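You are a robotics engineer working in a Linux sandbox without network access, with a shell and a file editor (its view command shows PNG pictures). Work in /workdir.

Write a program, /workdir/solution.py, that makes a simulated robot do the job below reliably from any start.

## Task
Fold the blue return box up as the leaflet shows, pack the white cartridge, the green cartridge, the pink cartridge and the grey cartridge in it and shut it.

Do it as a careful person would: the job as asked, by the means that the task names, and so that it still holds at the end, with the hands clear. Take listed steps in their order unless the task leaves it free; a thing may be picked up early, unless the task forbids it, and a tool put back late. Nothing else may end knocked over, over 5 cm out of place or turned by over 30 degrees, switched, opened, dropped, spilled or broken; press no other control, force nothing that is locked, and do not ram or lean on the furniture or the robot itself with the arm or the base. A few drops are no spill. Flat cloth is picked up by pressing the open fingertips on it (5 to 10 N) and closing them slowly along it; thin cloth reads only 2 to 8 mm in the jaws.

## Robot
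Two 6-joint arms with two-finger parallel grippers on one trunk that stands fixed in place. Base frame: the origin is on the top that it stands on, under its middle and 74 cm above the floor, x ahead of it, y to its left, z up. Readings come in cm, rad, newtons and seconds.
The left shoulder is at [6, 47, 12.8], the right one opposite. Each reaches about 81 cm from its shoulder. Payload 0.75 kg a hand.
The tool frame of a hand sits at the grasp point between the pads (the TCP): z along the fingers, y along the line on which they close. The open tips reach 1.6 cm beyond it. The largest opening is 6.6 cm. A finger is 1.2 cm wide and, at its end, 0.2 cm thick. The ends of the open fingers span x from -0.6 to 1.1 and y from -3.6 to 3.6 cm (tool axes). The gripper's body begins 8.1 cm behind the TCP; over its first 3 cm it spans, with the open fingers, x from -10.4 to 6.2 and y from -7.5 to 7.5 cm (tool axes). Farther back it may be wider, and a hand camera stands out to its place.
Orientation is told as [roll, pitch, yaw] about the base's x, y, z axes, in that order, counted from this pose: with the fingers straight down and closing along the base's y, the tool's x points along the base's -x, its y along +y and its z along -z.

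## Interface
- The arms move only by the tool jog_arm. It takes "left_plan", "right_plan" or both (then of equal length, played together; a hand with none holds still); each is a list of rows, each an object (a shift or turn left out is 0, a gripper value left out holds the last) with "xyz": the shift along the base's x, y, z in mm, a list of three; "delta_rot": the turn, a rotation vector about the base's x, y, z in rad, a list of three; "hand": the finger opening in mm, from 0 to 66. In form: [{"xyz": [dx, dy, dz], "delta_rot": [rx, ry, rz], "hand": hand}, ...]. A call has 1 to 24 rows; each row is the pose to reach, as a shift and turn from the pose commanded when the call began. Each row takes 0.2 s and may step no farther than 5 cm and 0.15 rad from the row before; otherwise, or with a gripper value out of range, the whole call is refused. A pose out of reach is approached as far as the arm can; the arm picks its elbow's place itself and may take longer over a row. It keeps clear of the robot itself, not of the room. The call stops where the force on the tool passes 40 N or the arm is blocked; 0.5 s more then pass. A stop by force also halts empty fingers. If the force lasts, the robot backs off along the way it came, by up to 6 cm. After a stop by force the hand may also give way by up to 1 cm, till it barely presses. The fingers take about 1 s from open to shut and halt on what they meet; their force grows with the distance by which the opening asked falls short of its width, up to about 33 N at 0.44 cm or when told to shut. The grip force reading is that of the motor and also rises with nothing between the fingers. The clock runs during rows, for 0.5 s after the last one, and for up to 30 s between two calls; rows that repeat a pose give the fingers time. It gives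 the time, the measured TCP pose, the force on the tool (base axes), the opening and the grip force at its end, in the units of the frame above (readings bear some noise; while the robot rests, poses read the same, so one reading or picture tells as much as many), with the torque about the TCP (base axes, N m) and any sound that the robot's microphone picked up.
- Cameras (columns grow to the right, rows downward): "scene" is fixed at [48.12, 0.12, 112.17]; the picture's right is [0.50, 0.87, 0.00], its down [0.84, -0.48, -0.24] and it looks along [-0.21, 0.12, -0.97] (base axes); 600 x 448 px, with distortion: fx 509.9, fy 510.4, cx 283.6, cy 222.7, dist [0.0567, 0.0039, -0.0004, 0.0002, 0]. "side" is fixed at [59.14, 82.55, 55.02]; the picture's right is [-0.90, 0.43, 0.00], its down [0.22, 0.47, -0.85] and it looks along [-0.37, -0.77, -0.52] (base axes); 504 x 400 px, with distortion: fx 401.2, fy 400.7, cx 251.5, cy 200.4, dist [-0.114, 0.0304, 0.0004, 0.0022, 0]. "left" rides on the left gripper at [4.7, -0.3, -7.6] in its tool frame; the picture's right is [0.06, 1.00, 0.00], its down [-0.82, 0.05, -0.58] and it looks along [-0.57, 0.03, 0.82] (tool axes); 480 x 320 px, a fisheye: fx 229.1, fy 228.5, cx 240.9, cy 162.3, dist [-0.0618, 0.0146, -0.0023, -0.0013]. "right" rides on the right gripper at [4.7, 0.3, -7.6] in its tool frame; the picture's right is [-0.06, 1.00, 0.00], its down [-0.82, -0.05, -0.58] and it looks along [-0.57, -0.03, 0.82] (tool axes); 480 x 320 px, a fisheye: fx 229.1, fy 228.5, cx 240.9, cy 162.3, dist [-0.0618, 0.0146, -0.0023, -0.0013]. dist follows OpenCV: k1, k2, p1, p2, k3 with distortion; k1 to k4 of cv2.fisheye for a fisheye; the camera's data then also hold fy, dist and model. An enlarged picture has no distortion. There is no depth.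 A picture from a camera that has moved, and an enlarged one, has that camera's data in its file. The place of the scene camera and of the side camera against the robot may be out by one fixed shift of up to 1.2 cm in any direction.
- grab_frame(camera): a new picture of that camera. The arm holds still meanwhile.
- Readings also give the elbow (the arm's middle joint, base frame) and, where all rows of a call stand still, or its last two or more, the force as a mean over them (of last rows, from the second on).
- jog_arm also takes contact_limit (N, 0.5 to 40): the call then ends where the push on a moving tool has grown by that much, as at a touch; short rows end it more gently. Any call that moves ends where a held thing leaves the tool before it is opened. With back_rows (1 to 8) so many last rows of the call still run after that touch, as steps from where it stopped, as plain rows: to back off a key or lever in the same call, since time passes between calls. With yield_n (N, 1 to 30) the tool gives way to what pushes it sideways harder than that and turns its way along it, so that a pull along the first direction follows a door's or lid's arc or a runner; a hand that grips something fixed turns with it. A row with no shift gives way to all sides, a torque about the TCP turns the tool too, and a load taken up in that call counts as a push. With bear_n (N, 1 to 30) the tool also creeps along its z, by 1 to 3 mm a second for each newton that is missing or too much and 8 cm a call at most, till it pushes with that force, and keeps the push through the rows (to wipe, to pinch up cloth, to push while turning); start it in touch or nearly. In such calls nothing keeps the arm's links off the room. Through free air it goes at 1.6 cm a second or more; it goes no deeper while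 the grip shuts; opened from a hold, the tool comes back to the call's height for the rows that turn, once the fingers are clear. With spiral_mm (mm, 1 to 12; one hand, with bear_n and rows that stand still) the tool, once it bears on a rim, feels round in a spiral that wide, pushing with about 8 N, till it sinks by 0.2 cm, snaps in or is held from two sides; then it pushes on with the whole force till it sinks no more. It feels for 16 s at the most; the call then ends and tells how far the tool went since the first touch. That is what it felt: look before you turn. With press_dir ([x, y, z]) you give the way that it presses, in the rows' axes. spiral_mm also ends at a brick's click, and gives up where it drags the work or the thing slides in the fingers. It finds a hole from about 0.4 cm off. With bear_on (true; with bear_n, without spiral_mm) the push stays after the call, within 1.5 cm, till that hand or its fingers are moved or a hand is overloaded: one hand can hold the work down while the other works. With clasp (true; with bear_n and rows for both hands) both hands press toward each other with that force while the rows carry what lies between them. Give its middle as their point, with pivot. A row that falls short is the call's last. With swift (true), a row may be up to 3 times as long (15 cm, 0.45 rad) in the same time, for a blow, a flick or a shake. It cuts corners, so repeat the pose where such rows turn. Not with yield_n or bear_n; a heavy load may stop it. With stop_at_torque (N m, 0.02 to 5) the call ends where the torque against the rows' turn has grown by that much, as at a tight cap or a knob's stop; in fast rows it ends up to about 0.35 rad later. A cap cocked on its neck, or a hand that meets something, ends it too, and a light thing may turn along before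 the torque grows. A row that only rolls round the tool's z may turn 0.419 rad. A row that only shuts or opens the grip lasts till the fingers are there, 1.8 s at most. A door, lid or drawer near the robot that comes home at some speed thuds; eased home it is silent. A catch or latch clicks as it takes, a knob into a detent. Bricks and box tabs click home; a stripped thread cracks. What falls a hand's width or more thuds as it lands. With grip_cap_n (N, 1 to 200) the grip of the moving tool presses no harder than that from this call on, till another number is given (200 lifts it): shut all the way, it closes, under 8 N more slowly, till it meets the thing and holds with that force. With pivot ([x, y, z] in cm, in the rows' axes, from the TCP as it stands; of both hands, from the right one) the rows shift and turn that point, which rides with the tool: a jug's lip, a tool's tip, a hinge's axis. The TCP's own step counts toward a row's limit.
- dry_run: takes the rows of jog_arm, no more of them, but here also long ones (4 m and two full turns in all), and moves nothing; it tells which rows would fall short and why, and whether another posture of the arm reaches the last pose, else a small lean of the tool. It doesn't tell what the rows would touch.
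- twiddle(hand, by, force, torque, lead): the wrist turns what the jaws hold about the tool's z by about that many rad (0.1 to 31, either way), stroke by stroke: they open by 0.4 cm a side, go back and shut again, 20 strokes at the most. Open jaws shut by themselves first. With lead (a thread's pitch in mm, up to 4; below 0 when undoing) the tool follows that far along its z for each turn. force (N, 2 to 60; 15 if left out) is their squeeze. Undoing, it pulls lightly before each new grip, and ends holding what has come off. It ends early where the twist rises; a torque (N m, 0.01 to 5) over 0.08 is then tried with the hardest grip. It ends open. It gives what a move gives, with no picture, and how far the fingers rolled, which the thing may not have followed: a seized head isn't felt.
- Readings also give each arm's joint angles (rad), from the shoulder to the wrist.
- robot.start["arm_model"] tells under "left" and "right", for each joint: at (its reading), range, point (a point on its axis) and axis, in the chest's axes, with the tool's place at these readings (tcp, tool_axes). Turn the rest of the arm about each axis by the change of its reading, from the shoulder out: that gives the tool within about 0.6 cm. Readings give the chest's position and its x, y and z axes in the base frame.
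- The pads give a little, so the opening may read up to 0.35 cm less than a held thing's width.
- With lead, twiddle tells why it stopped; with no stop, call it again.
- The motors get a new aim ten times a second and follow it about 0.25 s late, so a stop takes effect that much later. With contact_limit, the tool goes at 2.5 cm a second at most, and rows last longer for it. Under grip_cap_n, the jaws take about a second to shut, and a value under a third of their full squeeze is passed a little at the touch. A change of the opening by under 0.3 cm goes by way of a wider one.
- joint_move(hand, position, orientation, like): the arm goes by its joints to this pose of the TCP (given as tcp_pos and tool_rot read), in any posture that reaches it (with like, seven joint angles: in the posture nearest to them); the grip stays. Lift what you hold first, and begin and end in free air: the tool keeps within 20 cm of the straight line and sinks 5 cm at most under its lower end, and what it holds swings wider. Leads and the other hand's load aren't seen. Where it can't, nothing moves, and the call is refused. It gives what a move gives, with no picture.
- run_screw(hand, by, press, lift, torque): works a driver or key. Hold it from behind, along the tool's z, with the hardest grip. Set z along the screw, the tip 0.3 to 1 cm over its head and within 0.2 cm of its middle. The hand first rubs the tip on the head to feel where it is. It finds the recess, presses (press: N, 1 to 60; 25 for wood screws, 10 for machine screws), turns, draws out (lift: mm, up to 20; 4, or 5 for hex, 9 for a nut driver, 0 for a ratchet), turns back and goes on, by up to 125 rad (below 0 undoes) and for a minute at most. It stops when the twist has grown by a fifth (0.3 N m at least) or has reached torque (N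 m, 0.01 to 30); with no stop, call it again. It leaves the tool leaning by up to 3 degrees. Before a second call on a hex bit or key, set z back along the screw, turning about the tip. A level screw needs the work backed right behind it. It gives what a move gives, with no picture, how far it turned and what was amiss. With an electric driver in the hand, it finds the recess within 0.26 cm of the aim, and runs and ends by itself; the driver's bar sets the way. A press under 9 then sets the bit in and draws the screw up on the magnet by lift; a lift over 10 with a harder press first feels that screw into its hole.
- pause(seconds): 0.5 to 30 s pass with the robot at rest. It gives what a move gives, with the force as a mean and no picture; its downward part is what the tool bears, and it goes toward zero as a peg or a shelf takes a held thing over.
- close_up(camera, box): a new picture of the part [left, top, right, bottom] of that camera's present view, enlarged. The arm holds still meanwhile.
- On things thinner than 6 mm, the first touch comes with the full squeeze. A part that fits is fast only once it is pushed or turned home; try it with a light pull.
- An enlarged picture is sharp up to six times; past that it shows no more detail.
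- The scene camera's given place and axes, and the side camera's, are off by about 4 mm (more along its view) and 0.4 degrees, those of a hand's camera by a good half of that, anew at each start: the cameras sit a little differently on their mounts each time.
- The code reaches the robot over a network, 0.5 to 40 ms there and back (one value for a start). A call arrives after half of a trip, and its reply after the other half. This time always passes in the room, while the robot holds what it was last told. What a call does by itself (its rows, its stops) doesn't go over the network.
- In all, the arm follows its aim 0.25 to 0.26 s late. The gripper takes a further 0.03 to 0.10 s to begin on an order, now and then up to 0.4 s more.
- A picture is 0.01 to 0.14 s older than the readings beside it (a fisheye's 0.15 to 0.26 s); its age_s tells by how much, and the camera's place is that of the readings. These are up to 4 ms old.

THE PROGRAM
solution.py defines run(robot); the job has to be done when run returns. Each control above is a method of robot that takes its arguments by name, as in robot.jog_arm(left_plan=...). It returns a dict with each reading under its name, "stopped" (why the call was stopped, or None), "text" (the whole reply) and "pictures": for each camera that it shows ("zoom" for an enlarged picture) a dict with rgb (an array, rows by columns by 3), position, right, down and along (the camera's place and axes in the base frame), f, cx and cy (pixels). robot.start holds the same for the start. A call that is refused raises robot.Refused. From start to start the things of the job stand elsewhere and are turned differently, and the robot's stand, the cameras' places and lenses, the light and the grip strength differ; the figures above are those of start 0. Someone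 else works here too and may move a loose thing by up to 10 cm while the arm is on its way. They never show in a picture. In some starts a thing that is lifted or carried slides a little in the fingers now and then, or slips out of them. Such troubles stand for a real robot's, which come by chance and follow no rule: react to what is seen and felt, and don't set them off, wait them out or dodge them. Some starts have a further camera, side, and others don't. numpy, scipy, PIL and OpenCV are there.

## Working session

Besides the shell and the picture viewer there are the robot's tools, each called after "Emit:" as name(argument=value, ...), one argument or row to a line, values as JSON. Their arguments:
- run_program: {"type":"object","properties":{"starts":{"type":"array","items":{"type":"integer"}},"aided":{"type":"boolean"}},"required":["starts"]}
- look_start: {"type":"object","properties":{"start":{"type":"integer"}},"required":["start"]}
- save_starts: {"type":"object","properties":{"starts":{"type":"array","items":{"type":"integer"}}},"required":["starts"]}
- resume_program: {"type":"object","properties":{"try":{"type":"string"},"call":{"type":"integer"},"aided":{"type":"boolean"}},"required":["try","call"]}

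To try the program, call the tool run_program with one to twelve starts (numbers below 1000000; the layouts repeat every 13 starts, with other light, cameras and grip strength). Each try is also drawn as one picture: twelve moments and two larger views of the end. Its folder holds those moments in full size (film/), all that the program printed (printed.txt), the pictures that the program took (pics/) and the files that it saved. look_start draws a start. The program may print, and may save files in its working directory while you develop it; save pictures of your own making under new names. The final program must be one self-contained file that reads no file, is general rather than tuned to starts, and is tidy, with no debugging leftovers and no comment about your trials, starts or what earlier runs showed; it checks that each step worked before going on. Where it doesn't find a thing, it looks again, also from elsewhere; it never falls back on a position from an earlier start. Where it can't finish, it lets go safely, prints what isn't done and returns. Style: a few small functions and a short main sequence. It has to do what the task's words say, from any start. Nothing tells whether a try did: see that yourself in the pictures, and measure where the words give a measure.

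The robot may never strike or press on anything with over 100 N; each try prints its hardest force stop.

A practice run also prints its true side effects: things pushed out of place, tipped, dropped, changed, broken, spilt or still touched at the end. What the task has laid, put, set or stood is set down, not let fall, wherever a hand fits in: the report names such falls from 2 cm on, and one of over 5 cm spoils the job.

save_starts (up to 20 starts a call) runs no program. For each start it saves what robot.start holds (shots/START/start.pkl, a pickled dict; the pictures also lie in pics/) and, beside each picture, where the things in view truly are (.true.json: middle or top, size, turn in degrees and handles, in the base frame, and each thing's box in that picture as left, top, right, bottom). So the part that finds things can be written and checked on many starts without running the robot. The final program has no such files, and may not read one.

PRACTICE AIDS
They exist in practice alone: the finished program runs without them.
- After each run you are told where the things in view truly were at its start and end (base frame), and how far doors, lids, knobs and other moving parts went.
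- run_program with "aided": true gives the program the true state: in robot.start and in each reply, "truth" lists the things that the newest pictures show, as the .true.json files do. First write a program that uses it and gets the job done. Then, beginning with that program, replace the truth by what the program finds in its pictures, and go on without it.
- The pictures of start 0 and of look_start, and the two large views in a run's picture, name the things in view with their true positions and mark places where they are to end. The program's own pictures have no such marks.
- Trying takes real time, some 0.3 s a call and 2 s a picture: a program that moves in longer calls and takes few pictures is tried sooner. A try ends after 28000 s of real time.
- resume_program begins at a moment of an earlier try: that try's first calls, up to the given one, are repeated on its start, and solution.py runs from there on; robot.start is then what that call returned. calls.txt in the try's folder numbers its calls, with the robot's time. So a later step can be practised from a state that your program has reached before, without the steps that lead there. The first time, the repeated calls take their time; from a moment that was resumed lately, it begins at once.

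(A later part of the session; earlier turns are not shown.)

```bash
cd /workdir/dev/n; for s in 58 61 64 65; do echo "=== $s"; ./lg.sh 099_start$s | awk '/>> pry_end/{p=1} />> (hold_front|hold_box|push_ears|lie_across|crease_ears|release|drag)/{q=0} />> (lift_end|roll_end|pry_end)/{q=1} />> fold_right_end/{p=0} p&&q' | cut -c1-150 | head -62; done
```

```text
=== 58
192 >> pry_end[] t 262
204 bear 2 l tip [23 0.2 3.1] F [-0 2 9] gap 6.55
211 look l [27.5 -19.3 91.2] i+=10/10
211 >> lift_end['left', 34, '.'] t 288
227 tell l tip [20.4 -0.4 5] F [0 2 -9] gap 6.61 f 0.4 [-0 0.1 -0.2] oti 3/5/15 FB 91/67 ears 74/66
231 tell l tip [8.5 -0.7 10.2] F [-9 24 4] gap 6.61 f 1.7 [-0.1 0.1 -0.2] oti 91/14/14 FB 91/61 ears 107/94
231 lag [0.4 -0.2 -0.9] l tip [8.5 -0.7 10.2] F [-9 24 4] gap 6.61
235 tell l tip [24.9 -0.6 9.2] F [7 -11 -4] gap 6.56 f 0.1 [-0 0.1 -0.2] oti 44/1/11 FB 91/61 ears 88/66
235 >> look_at_flap['left'] t 309
238 look l [27.4 -19.2 91.2] B=68/61 L=2 fe+=72/88 i+=7/11 o+=44/44 t+=5/1
312 >> roll_end['left'] t 426
312 >> lift_end['left'] t 426
314 look [28.4 -4.2 87.7] err [-0.4 0 -0.3]
320 look l [28.8 -4.2 87.7] 
329 tell l tip [20 -0.4 5.4] F [3 -0 -7] gap 6.61 f 0.0 [-0.1 -0.1 0.3] oti 11/1/11 FB 88/- ears 87/-
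333 tell l tip [6.1 -1.4 11.1] F [-7 26 3] gap 6.61 f 0.3 tilt 3 [0.3 -2.9 -0.7] oti 88/-22/-25 FB 89/- ears 89/90
333 lag [1 -0.9 -0.6] l tip [6.1 -1.4 11.1] F [-7 26 3] gap 6.61
337 tell l tip [25 -0.6 9.7] F [7 -4 -5] gap 6.61 f 0.1 [0.1 -3 0.3] oti -/-5/-4 FB 89/92 ears -/-
337 >> look_at_flap['left'] t 451
340 look l [28.9 -7.1 87.5] MOVED 3.0 L=1/-0 i+=-1/-4 o+=35 t+=-1/-5 be-=67/111 fe-=75/110
346 tell l tip [24.2 -0.5 4.9] F [3 0 6] gap 5.51 f 0.0 [0 0.1 0.5] oti -/-5/-4 FB 89/92 ears -/-
355 tell l tip [18.3 -0.3 4.6] F [-7 8 3] gap 5.51 f 0.1 [-0 0 0.5] oti 57/-4/-3 FB 89/- ears 87/89
359 tell l tip [14.8 -0.3 4.6] F [-6 9 4] gap 5.47 f 0.1 [-0 0 0.5] oti 72/-4/-3 FB 89/- ears 88/89
363 tell l tip [13.2 -1.1 5.6] F [-8 27 5] gap 5.37 f 0.1 tilt 2 [0.3 -0.3 -1.5] oti 81/-12/-12 FB 88/- ears 89/89
363 lag [0.8 -0.6 -0.3] l tip [13.2 -1.1 5.6] F [-8 27 5] gap 5.37
364 ! stopped in row 4 (left hand): the force on the tool passed its limit at 40 N (the readings are from after the stop)
367 tell l tip [12.4 -2.3 4.8] F [7 -5 -2] gap 5.59 f 0.0 tilt 3 [0.9 -0.9 -3.5] oti 82/-13/-13 FB 85/- ears 88/89
367 lag [2.5 -1.7 -1.2] l tip [12.4 -2.3 4.8] F [7 -5 -2] gap 5.59
372 tell l tip [12.4 -2.2 4.8] F [-1 5 -0] gap 6.55 f 0.1 tilt 4 [0.9 -0.9 -3.5] oti 83/-15/-14 FB 85/92 ears 89/89
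372 grip 6.6 l tip [12.4 -2.2 4.8] F [-1 5 -0] gap 6.55
376 tell l tip [11.6 -1.3 10.9] F [-8 23 0] gap 6.46 f 0.0 tilt 18 [0.8 -1.2 -3.5] oti 90/5/0 FB 83/88 ears 92/95
376 lag [0.6 -0.8 0.9] l tip [11.6 -1.3 10.9] F [-8 23 0] gap 6.46
380 tell l tip [22.7 -0.6 11] F [2 -1 4] gap 6.57 f 0.0 [0.7 -0.5 -2.5] oti -/-1/-4 FB 81/85 ears -/-
380 lag [-0.3 -0.1 1.3] l tip [22.7 -0.6 11] F [2 -1 4] gap 6.57
380 >> look_at_flap['left', '.'] t 481
383 look l [29.6 -7.6 84.4] B=90/85 F=90/81 i+=-3/-4 o+=42 t+=-2/-1 be-=67/79 fe-=75/74 o-=/8
383 FAILED roll_end the end wall springs open
383 >> roll_end['left'] t 482
389 tell l tip [24.4 -0.4 5.4] F [2 -1 5] gap 5.47 f 0.1 [-0 0 0.6] oti -/-1/-4 FB 81/85 ears -/-
398 tell l tip [18.4 -0.5 5.4] F [-9 7 3] gap 5.46 f 0.0 [-0 -0 0.6] oti 57/-0/-3 FB 81/- ears 87/85
402 tell l tip [14.8 -0.6 5.3] F [-6 9 3] gap 5.46 f 0.0 [0.1 -0 -0.4] oti 74/0/-3 FB 81/- ears 87/87
406 tell l tip [12.6 -0.6 5.7] F [-8 10 4] gap 5.45 f 0.0 tilt 1 [0.2 -0.1 -0.4] oti 88/0/-3 FB 81/- ears 89/89
410 tell l tip [10.6 -1 5.6] F [-7 18 3] gap 5.45 f 0.0 [0.3 -1.2 -1.4] oti 93/16/4 FB 81/- ears 108/134
414 tell l tip [9.6 -1.1 5.5] F [-5 11 8] gap 4.67 f 1.5 [0.3 -1.3 -1.4] oti 92/76/8 FB 81/- ears 111/127
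418 tell l tip [9.7 -1.1 6.3] F [-6 12 11] gap 4.21 f 1.1 [0.3 -1.3 -1.4] oti 92/76/10 FB 81/- ears 110/114
418 lag [-0.1 -0.5 1.2] l tip [9.7 -1.1 6.3] F [-6 12 11] gap 4.21
422 tell l tip [9.6 -1.1 6.6] F [-8 15 17] gap 3.88 f 0.7 [0.3 -1.3 -1.4] oti 92/76/12 FB 82/- ears 110/114
422 lag [-0.4 -0.5 2.1] l tip [9.6 -1.1 6.6] F [-8 15 17] gap 3.88
427 tell l tip [9.7 -1.3 6.9] F [-2 2 -1] gap 6.54 f 0.0 [0.3 -1.3 -1.4] oti 91/71/10 FB 81/- ears 97/94
427 grip 6.6 l tip [9.7 -1.3 6.9] F [-2 2 -1] gap 6.54
432 tell l tip [23 -0.8 9.9] F [1 -1 5] gap 6.55 f 0.2 [0.3 -1.2 -1.4] oti -/42/2 FB 81/85 ears -/-
432 >> look_at_flap['left', '.'] t 511
435 look l [29.9 -8.8 82.8] L=0/0 i+=22/2 o+=49 t+=21/42 be-=67/96 fe-=75/96
435 FAILED roll_end the end wall springs open
435 >> roll_end['left'] t 512
441 tell l tip [24.3 -0.3 5.1] F [3 0 4] gap 5.47 f 0.0 [0 0.1 0.2] oti -/42/2 FB 81/85 ears -/-
451 tell l tip [18.4 -0.4 5.9] F [-9 8 3] gap 5.47 f 0.0 [-0.1 0.1 0.2] oti 51/42/2 FB 81/85 ears 87/83
455 tell l tip [14.7 -0.5 5.8] F [-8 9 4] gap 5.45 f 0.0 [-0.1 0.1 0.2] oti 63/46/2 FB 81/85 ears 87/86
459 tell l tip [12.5 -0.5 6] F [-8 10 3] gap 5.45 f 0.4 [-0.1 0.1 0.2] oti 79/46/2 FB 81/- ears 87/88
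463 tell l tip [10 -0.6 6] F [-7 11 3] gap 5.45 f 0.1 [-0.1 0.1 0.2] oti 90/54/5 FB 81/- ears 93/90
467 tell l tip [9.6 -0.7 5.4] F [-9 12 3] gap 4.6 f 0.6 [-0.1 0.1 0.2] oti 89/77/18 FB 82/- ears 95/90
471 tell l tip [9.8 -0.7 5.5] F [-7 13 4] gap 4.29 f 0.6 [-0.1 0.1 0.2] oti 90/74/34 FB 82/- ears 95/90
=== 61
169 >> pry_end[] t 238
181 bear 2 l tip [23 0 3.1] F [1 -0 8] gap 6.52
188 look l [27.9 -19.4 91.6] i+=14/12
188 >> lift_end['left', 34, '.'] t 262
201 tell l tip [20.3 -0.5 5] F [1 2 -9] gap 6.59 f 0.1 [-0 0.1 -0.6] oti 3/4/17 FB 91/67 ears 74/66
205 tell l tip [8.3 -0.8 10.2] F [-12 32 5] gap 6.59 f 0.4 [-0 -0.3 0.4] oti 91/22/16 FB 90/61 ears 115/96
205 lag [0.2 -0.3 -1] l tip [8.3 -0.8 10.2] F [-12 32 5] gap 6.59
209 tell l tip [25 -0.7 9.4] F [8 -10 -5] gap 6.59 f 0.0 [-0 -0.1 0.4] oti 45/7/14 FB 92/61 ears 88/66
209 >> look_at_flap['left'] t 281
212 look l [27.9 -19.5 92] B=67/61 fe+=71/88 i+=12/14 o+=44/45 t+=10/7
301 >> roll_end['left'] t 428
301 >> lift_end['left'] t 428
320 tell l tip [20.1 -0.4 5.8] F [-8 7 3] gap 6.58 f 0.0 [-0.1 -0 -0.2] oti 17/7/13 FB -/- ears 87/88
324 tell l tip [5.3 -0.7 11.6] F [-6 15 2] gap 6.58 f 0.1 [0.1 -1.2 -0.2] oti 90/25/30 FB -/- ears 91/91
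328 tell l tip [24.9 -0.7 9.7] F [11 -6 -4] gap 6.58 f 0.1 [0.1 -1.2 -0.2] oti -/9/14 FB 89/91 ears -/-
328 >> look_at_flap['left'] t 454
331 look l [29.5 -5.3 87] L=-1/-0 i+=10/14 o+=46 t+=9/9 be-=65/87 fe-=73/90
337 tell l tip [24.1 -0.5 6] F [3 0 5] gap 5.52 f 0.1 [-0 0 -0.1] oti 45/9/14 FB 89/91 ears -/-
344 look l [29.5 -5.2 87.1] o+=46/45
348 tell l tip [18.6 -0.3 5.7] F [-7 7 3] gap 5.52 f 0.0 [-0.1 0.1 -0.1] oti 47/9/14 FB -/- ears 87/88
352 tell l tip [14.9 -0.5 5.6] F [-8 10 4] gap 5.52 f 0.0 [-0.1 0.1 -0.1] oti 72/10/14 FB -/- ears 88/89
356 tell l tip [12.7 -0.6 5.8] F [-8 10 3] gap 5.52 f 0.1 [-0.1 0.1 -0.1] oti 88/10/14 FB -/- ears 89/90
360 tell l tip [10.2 -0.8 6] F [-7 13 6] gap 5.52 f 0.1 [-0.1 0.1 -0.1] oti 90/35/29 FB -/- ears 90/90
364 tell l tip [9.5 -0.6 5.2] F [-8 10 4] gap 4.61 f 1.4 [-0.1 0.1 -0.1] oti 90/69/31 FB -/- ears 90/90
368 tell l tip [9.9 -0.6 5.1] F [-7 11 2] gap 4.23 f 0.7 [-0.1 0.1 -0.1] oti 88/87/30 FB -/- ears 90/90
372 tell l tip [9.9 -0.5 4.5] F [-7 13 1] gap 3.9 f 1.0 [-0.1 0.1 -0.1] oti 88/98/33 FB -/- ears 90/90
376 tell l tip [9.8 -0.4 3.4] F [-10 14 1] gap 4.07 f 1.4 [-0.1 0.1 -0.1] oti 89/98/45 FB -/- ears 90/90
380 tell l tip [10 -0.4 2.9] F [-5 6 2] gap 3.83 f 0.5 [-0.1 0.1 -0.1] oti 89/98/54 FB -/- ears 90/90
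384 tell l tip [10.5 -0.4 2.3] F [-5 7 2] gap 3.56 f 2.1 [-0.1 0.2 -0.1] oti 89/98/63 FB -/- ears 90/90
388 tell l tip [10.6 -0.3 2.3] F [8 -19 2] gap 2.63 f 5.7 [-0.2 0.4 -0.1] oti 90/82/84 FB -/- ears 90/90
392 tell l tip [11.1 -0.6 2.4] F [1 -2 1] gap 1.3 f 27.1 [0 0.3 -1.1] oti 90/69/111 FB -/- ears 90/90
392 grip 0.0 l tip [11.1 -0.6 2.4] F [1 -2 1] gap 1.3
396 tell l tip [11.1 -0.6 2.4] F [1 -1 -1] gap 1.35 f 11.6 [0 0.3 -1.1] oti 90/70/110 FB -/- ears 90/90
396 grip 0 l tip [11.1 -0.6 2.4] F [1 -1 -1] gap 1.35
397 ! heard: click, click
400 tell l tip [11.1 -0.9 1.6] F [3 -3 18] gap 1.4 f 12.5 [0 0.3 -1.1] oti 90/80/101 FB -/- ears 90/90 CLICK
400 bear 18 l tip [11.1 -0.9 1.6] F [3 -3 18] gap 1.4
405 tell l tip [11 -0.9 2.4] F [3 -5 2] gap 4.2 f 0.1 tilt 2 [0 0.3 -1.1] oti 90/80/100 FB -/- ears 90/90 CLICK
405 grip 4.2 l tip [11 -0.9 2.4] F [3 -5 2] gap 4.2
409 tell l tip [11 -0.2 9.5] F [12 -19 2] gap 4.2 f 0.0 tilt 2 [0 0.3 -1.1] oti 90/80/100 FB -/- ears 90/90 CLICK
413 tell l tip [22.9 -0.4 10.3] F [2 -2 5] gap 6.61 f 0.1 tilt 1 [0 0.3 -1.1] oti -/-/- FB 90/91 ears -/- CLICK
413 >> look_at_flap['left', '.'] t 507
416 look l [29.6 -5.1 86.4] tilt 1 L=0/-0 i+=87 o+=87 t+=87
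416 >> press_end['left', -1, 14] t 509
423 bear 14 l tip [9.1 -1.3 6.5] F [-4 8 18] gap 0.0
427 tell l tip [15.6 -0.9 12] F [10 -9 -5] gap 0.0 f 21.4 [-0.2 0.2 -0.4] oti 90/94/86 FB -/- ears 90/- CLICK
=== 64
171 >> pry_end[] t 233
183 bear 2 l tip [23 0 3] F [-1 4 9] gap 6.53
190 look l [26.6 -18.2 93.9] i+=13/12
190 >> lift_end['left', 34, '.'] t 259
209 tell l tip [20.4 -0.4 5.5] F [3 0 -10] gap 6.59 f 0.1 [-0.1 -0 0.1] oti 4/6/19 FB 91/67 ears 73/65
213 tell l tip [8.3 -0.5 10.5] F [-10 21 1] gap 6.59 f 0.4 [-0.2 -0 0.1] oti 91/15/22 FB 90/60 ears 93/93
217 tell l tip [25 -0.5 9.6] F [7 -10 -5] gap 6.59 f 0.1 [-0.2 -0 0.1] oti 44/1/13 FB 91/60 ears 88/65
217 >> look_at_flap['left'] t 283
220 look l [26.5 -18.2 94.1] B=68/60 fe+=71/88 i+=8/13 o+=43/44 t+=7/1
306 >> roll_end['left'] t 420
306 >> lift_end['left'] t 420
308 look [30 -3.6 85.2] B=90/87
325 tell l tip [20.1 -0.3 5.5] F [-8 6 3] gap 6.6 f 0.0 [-0 -0.1 0.1] oti 44/1/13 FB -/- ears 90/86
329 tell l tip [5.4 -0.7 11.3] F [-6 12 2] gap 6.6 f 0.0 [0.2 -1 -0.9] oti 91/30/29 FB -/- ears 108/101
333 tell l tip [24.9 -0.5 9.5] F [3 -3 2] gap 6.6 f 0.1 [0.2 -1 -0.9] oti -/12/13 FB 87/86 ears -/-
333 >> look_at_flap['left'] t 446
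336 look l [30.1 -4.4 84.3] i+=10/13 o+=50 t+=9/12 be-=67/78 fe-=75/84
342 tell l tip [24.3 -0.4 5.8] F [3 2 5] gap 5.49 f 0.1 [-0.1 -0.1 -0.5] oti 48/12/13 FB 87/- ears -/-
349 look l [30.1 -4.5 84.3] o+=50/48
353 tell l tip [18.4 -0.3 5.6] F [-7 4 4] gap 5.49 f 0.1 [0 -0.1 -0.3] oti 48/12/13 FB -/- ears 90/86
357 tell l tip [14.8 -0.4 5.6] F [-7 7 4] gap 5.49 f 0.0 [0 -0.1 -0.3] oti 70/12/13 FB -/- ears 90/87
361 tell l tip [12.5 -0.4 5.8] F [-7 8 3] gap 5.49 f 0.2 [0 -0.1 -0.3] oti 87/12/13 FB -/- ears 90/89
365 tell l tip [10.3 -0.6 5.9] F [-6 11 4] gap 5.49 f 0.1 [0 -0.1 -0.3] oti 90/33/27 FB -/- ears 94/92
369 tell l tip [9.7 -0.6 5.2] F [-8 10 4] gap 4.6 f 0.7 [0 -0.1 -0.3] oti 90/69/29 FB -/- ears 91/90
373 tell l tip [10 -0.7 5] F [-6 9 1] gap 4.3 f 0.2 [0 -0.1 -0.3] oti 88/89/28 FB -/- ears 90/89
377 tell l tip [10 -0.5 4.5] F [-7 7 4] gap 3.89 f 0.8 [0 -0.1 -0.3] oti 88/98/35 FB -/- ears 89/89
381 tell l tip [9.8 -0.4 3.5] F [-10 10 2] gap 4.05 f 0.6 [0 -0.1 -0.3] oti 89/98/46 FB -/- ears 90/89
385 tell l tip [10.1 -0.4 3] F [-9 12 2] gap 3.84 f 0.9 [0 -0.1 -0.3] oti 89/98/56 FB -/- ears 90/90
389 tell l tip [10.3 -0.4 2.4] F [-8 10 1] gap 3.55 f 1.9 [0 0 -0.3] oti 89/98/63 FB -/- ears 90/90
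390 ! stopped in row 4 (left hand): the held thing left the tool
393 tell l tip [10.9 -0.4 2.4] F [5 -8 3] gap 2.71 f 4.7 [-0.1 0.7 -0.3] oti 90/84/83 FB -/- ears 90/90
397 tell l tip [11.2 -0.7 3.3] F [2 0 -0] gap 1.14 f 29.3 tilt 2 [0.1 0.5 -1.3] oti 90/70/110 FB -/- ears 90/90
397 grip 0.0 l tip [11.2 -0.7 3.3] F [2 0 -0] gap 1.14
401 tell l tip [11.2 -0.7 3.3] F [3 -1 -1] gap 1.16 f 13.2 tilt 2 [0.1 0.5 -1.3] oti 90/71/109 FB -/- ears 90/90
401 grip 0 l tip [11.2 -0.7 3.3] F [3 -1 -1] gap 1.16
402 ! heard: click, click
405 tell l tip [11.1 -0.9 2.3] F [2 1 21] gap 1.31 f 14.2 [0.1 0.4 -1.3] oti 90/80/101 FB -/- ears 90/90 CLICK
405 bear 18 l tip [11.1 -0.9 2.3] F [2 1 21] gap 1.31
406 lag [-0.2 -0.1 1.1] l tip [11 -1 3.3] F [-7 13 -1] gap 1.1
410 tell l tip [10.9 -0.9 3.3] F [-1 3 0] gap 4.09 f 0.0 tilt 3 [0.2 0.4 -1.3] oti 90/80/100 FB -/- ears 90/90 CLICK
410 lag [-0.3 -0 1.1] l tip [10.9 -0.9 3.3] F [-1 3 0] gap 4.09
410 grip 4.1 l tip [10.9 -0.9 3.3] F [-1 3 0] gap 4.09
414 tell l tip [10.7 -0.2 9.2] F [5 -8 -4] gap 4.09 f 0.0 tilt 3 [0.2 0.4 -1.3] oti 90/80/100 FB -/- ears 90/90 CLICK
418 tell l tip [22.7 -0 10.1] F [1 -1 4] gap 6.59 f 0.1 tilt 2 [0.2 0.4 -1.3] oti -/80/- FB 88/85 ears -/- CLICK
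418 >> look_at_flap['left', '.'] t 496
421 look l [30.3 -4.2 82.9] tilt 2 i+=90 o+=86 t+=90/80 be-=67/73
421 >> press_end['left', -1, 14] t 497
428 bear 14 l tip [9.3 -1.2 6.5] F [-4 8 17] gap 0.0
432 tell l tip [15.4 -0.8 11.9] F [9 -7 -4] gap 0.0 f 23.2 [0 0.2 -0.9] oti 90/93/86 FB -/- ears 90/- CLICK
=== 65
187 >> pry_end[] t 260
197 bear 2 l tip [23.1 0.1 3.1] F [0 -2 5] gap 6.49
204 look l [27.4 -19.4 91.7] i+=11/11
204 >> lift_end['left', 34, '.'] t 282
223 tell l tip [20.4 -0.4 5.2] F [-0 3 -8] gap 6.62 f 0.0 [0 0 0.4] oti 2/5/18 FB 91/67 ears 72/66
227 tell l tip [8.3 -0.5 10.3] F [-12 27 4] gap 6.62 f 0.2 [-0.1 -0.2 0.4] oti 91/21/17 FB 90/61 ears 108/95
231 tell l tip [25 -0.8 9.4] F [8 -10 -4] gap 6.61 f 0.1 [-0.1 -0.1 0.4] oti 44/7/13 FB 91/61 ears 88/66
231 >> look_at_flap['left'] t 306
234 look l [27.3 -19.5 91.6] B=68/61 fe+=70/88 o+=44/44 t+=8/7
308 >> roll_end['left'] t 423
308 >> lift_end['left'] t 423
310 look [28.8 -4 87.6] B=90/92
325 tell l tip [20.1 -0.4 5.7] F [-9 6 2] gap 6.6 f 0.1 [0 -0.1 0.4] oti 43/6/12 FB 88/- ears 86/-
329 tell l tip [5.9 -1.2 10.9] F [-8 24 2] gap 6.6 f 0.1 tilt 5 [0.5 -2.6 -0.6] oti 90/16/20 FB 88/- ears 90/90
329 lag [0.9 -0.7 -0.7] l tip [5.9 -1.2 10.9] F [-8 24 2] gap 6.6
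333 tell l tip [24.9 -0.7 9.7] F [11 -4 -5] gap 6.6 f 0.1 [0.4 -2.5 -0.6] oti -/7/8 FB 89/90 ears -/-
333 >> look_at_flap['left'] t 446
336 look l [29.3 -6.5 86.8] MOVED 2.5 L=2/-0 i+=9/8 o+=47 t+=6/7 be-=65/102 fe-=76/110
342 tell l tip [24.2 -0.4 4.9] F [4 0 4] gap 5.51 f 0.1 [-0 0 0.2] oti -/7/8 FB 89/90 ears -/-
353 tell l tip [18.4 -0.3 5.5] F [-9 8 2] gap 5.51 f 0.1 [-0.1 0 0.2] oti 50/7/8 FB 89/- ears 86/88
357 tell l tip [14.9 -0.5 5.4] F [-8 9 3] gap 5.51 f 0.0 [-0.1 0 0.2] oti 73/7/8 FB 89/- ears 88/89
361 tell l tip [12.7 -0.5 5.6] F [-7 10 3] gap 5.49 f 0.0 [-0.1 0 0.2] oti 89/7/8 FB -/- ears 90/90
365 tell l tip [10.4 -0.8 5.7] F [-6 13 4] gap 5.49 f 0.0 [0.1 -0.2 -0.8] oti 90/45/20 FB -/- ears 91/91
369 tell l tip [9.5 -0.6 4.8] F [-6 8 4] gap 4.61 f 0.8 [0.1 -0.2 -0.8] oti 88/86/20 FB -/- ears 90/90
373 tell l tip [9.8 -0.6 4.9] F [-7 10 2] gap 4.26 f 1.7 [0.1 -0.2 -0.8] oti 88/96/23 FB -/- ears 89/90
377 tell l tip [10 -0.5 4.3] F [-8 12 2] gap 4.01 f 0.7 [0.1 -0.2 -0.8] oti 89/98/39 FB -/- ears 90/90
381 tell l tip [9.8 -0.5 3.3] F [-10 15 2] gap 4.02 f 0.2 [0.1 -0.2 -0.8] oti 89/98/49 FB 89/- ears 90/90
385 tell l tip [10.1 -0.5 2.7] F [-11 16 1] gap 3.82 f 0.0 [0.1 -0.2 -0.8] oti 89/98/59 FB 89/- ears 90/90
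389 tell l tip [10.2 -0.4 2.2] F [-4 4 4] gap 3.63 f 1.4 [0.1 -0.2 -0.8] oti 89/98/64 FB 89/- ears 90/90
393 tell l tip [10.5 -0.3 2.3] F [11 -25 4] gap 2.61 f 6.1 [0 0.1 -0.8] oti 89/82/84 FB 89/- ears 90/90
397 tell l tip [11 -0.5 2.4] F [3 -6 2] gap 1.34 f 22.3 [0.1 0.1 -0.8] oti 90/69/111 FB 89/- ears 90/90
397 grip 0.0 l tip [11 -0.5 2.4] F [3 -6 2] gap 1.34
401 tell l tip [11 -0.5 2.4] F [3 -6 2] gap 1.42 f 12.0 [0.1 0.1 -0.8] oti 90/70/110 FB 89/- ears 90/90
401 grip 0 l tip [11 -0.5 2.4] F [3 -6 2] gap 1.42
402 ! heard: click, click
405 tell l tip [10.9 -0.6 2.1] F [1 -2 20] gap 1.38 f 11.2 [0.1 0.1 -0.8] oti 90/80/101 FB 89/- ears 90/90 CLICK
405 bear 18 l tip [10.9 -0.6 2.1] F [1 -2 20] gap 1.38
406 lag [-0.1 -0.1 1.1] l tip [10.8 -0.7 3.2] F [-7 12 0] gap 1.17
410 tell l tip [10.8 -0.8 3.2] F [-4 7 -0] gap 4.17 f 0.0 [0.2 0.2 -1.8] oti 90/80/100 FB 89/- ears 90/90 CLICK
410 lag [-0.1 -0.2 1.1] l tip [10.8 -0.8 3.2] F [-4 7 -0] gap 4.17
410 grip 4.17 l tip [10.8 -0.8 3.2] F [-4 7 -0] gap 4.17
414 tell l tip [11.2 -0.6 9.5] F [10 -19 2] gap 4.17 f 0.0 [0.2 0.2 -1.8] oti 90/80/100 FB -/- ears 90/90 CLICK
418 tell l tip [22.9 -0.6 10.1] F [1 -2 4] gap 6.59 f 0.0 [0.2 0.2 -1.8] oti -/80/- FB 89/91 ears -/- CLICK
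418 >> look_at_flap['left', '.'] t 492
421 look l [29.5 -6.3 85.4] i+=90 o+=85 t+=89/80 be-=65/97 fe-=76/103
421 >> press_end['left', -1, 14] t 493
426 bear 14 l tip [9.3 -1.1 6.6] F [-3 4 16] gap 0.0
430 tell l tip [15.4 -1.1 12.2] F [10 -8 -3] gap 0.0 f 16.4 [0 -0 -0.4] oti 90/92/87 FB 89/- ears -/- CLICK
```

```bash
cd /workdir/dev/n; for s in 58 61 64 65; do echo "=== $s"; ./lg.sh 099_start$s | awk '/>> lie_across/{p=1} />> lift_end/{if(p){n++}} /tell/{if(p)exit} p' | cut -c1-170 | head -30; done; ls /workdir/runs/099_start58/pics | sed -n 1,400p | awk 'NR%1==0' | grep -E '^(32[0-9]|33[0-9])' | tr '\n' ' '
```

```text
=== 58
277 >> lie_across_ears[] t 374
284 bear 2 r tip [-9.1 3.4 7.9] F [1 -0 6] gap 6.03
286 bear 7 r tip [-8.8 -0.9 6.8] F [-10 -5 11] gap 6.03
287 look [28.6 -4.2 87.7] be+=66/70 B=91 fe+=72/74 o+=44/0 be-=67/70
287 >> release['left'] t 391
289 grip 4.0 l tip [2.6 -6.7 2.9] F [-5 7 -1] gap 4.0
290 lag [0.1 -0.3 -1.2] l tip [16.8 -9.3 12.6] F [12 -12 0] gap 4.0
290 >> crease_ears['left'] t 397
292 look [28.6 -4.2 87.8] B=90/92
302 lag [-0.2 -0.2 -1] l tip [6.5 -2.7 11] F [1 0 -7] gap 0.01
312 look l [28.7 -4.3 87.8] be+=106 fe+=86 F=90/88 o+=9
312 >> roll_end['left'] t 426
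312 >> lift_end['left'] t 426
314 look [28.4 -4.2 87.7] err [-0.4 0 -0.3]
320 look l [28.8 -4.2 87.7] 
=== 61
252 >> lie_across_ears[] t 348
258 bear 2 r tip [-9 3.7 7.8] F [2 1 6] gap 6.04
260 bear 7 r tip [-8.8 -0.7 6.7] F [-10 -6 10] gap 5.93
261 look [28.7 -4.1 87.4] be+=66/88 B=84 o+=44/34 be-=65/71
262 FAILED lie_across_ears the back wall is not upright
262 >> lie_across_ears[] t 365
269 bear 2 r tip [-9.2 3.4 7.7] F [1 2 7] gap 6.0
271 bear 7 r tip [-8.9 -0.8 6.7] F [-9 -4 14] gap 5.98
272 look [28.7 -4.1 87.5] B=89/90 fe+=71/84 o+=44/6 fe-=73/66
272 >> release['left'] t 379
274 grip 4.0 l tip [2.6 -6.6 3] F [-3 3 -1] gap 3.99
275 lag [0.1 -0.4 -1.1] l tip [16.8 -9.4 12.9] F [11 -11 2] gap 3.99
275 >> crease_ears['left'] t 386
277 look [28.9 -4.1 87.8] B=90/90
282 look l [28.9 -4.1 87.9] be+=66/71 fe+=71/74
284 lag [-0.1 -0.1 -1.2] l tip [6.6 -2.6 10.8] F [-0 2 -9] gap 0.03
290 look l [29.3 -3.9 86.7] be+=83 fe+=87 o+=16
301 look l [29.2 -3.9 87] be+=86 fe+=86
301 >> roll_end['left'] t 428
301 >> lift_end['left'] t 428
=== 64
260 >> lie_across_ears[] t 350
264 bear 2 r tip [-9.1 3.4 7.5] F [1 1 5] gap 5.96
266 bear 7 r tip [-8.8 -0.8 6.8] F [-11 -5 10] gap 5.9
267 look [28.7 -4.1 88.7] be+=65/88 B=91 o+=43/33 be-=67/76 fe-=75/72
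267 >> release['left'] t 364
269 grip 4.0 l tip [2.7 -6.9 3.4] F [-6 6 -1] gap 3.99
270 lag [0 -0.1 -1.2] l tip [16.8 -9.5 13] F [11 -9 0] gap 3.99
270 >> crease_ears['left'] t 371
272 look [28.9 -4.1 89.3] B=90
280 look l [29 -4.1 89.4] fe+=71/84
296 look l [29.3 -4.1 88.4] be+=86 fe+=85 o+=37
306 look l [29.9 -3.6 84.9] be+=85 fe+=90 be-=67/68 fe-=75/66
306 >> roll_end['left'] t 420
306 >> lift_end['left'] t 420
308 look [30 -3.6 85.2] B=90/87
=== 65
273 >> lie_across_ears[] t 372
279 bear 2 r tip [-9.1 3.7 7.5] F [2 1 6] gap 6.08
281 bear 7 r tip [-8.8 -0.7 6.8] F [-10 -4 9] gap 5.96
282 look [28.4 -4.2 88.4] be+=66/88 B=90 o+=44/33 be-=65/73 fe-=76/72
282 >> release['left'] t 387
284 grip 4.0 l tip [2.7 -6.9 2.9] F [-7 7 -1] gap 3.99
285 lag [0.1 -0.1 -1] l tip [16.7 -9.2 12.6] F [11 -11 1] gap 3.99
285 >> crease_ears['left'] t 393
308 look l [28.8 -4 87.7] be+=101 fe+=85 o+=33
308 >> roll_end['left'] t 423
308 >> lift_end['left'] t 423
310 look [28.8 -4 87.6] B=90/92
325_zoom.json 325_zoom.png 330_zoom.json 330_zoom.png 334_left.json 334_left.png 335_zoom.json 335_zoom.png Exception ignored on flushing sys.stdout:
BrokenPipeError: [Errno 32] Broken pipe
Exception ignored on flushing sys.stdout:
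BrokenPipeError: [Errno 32] Broken pipe
```

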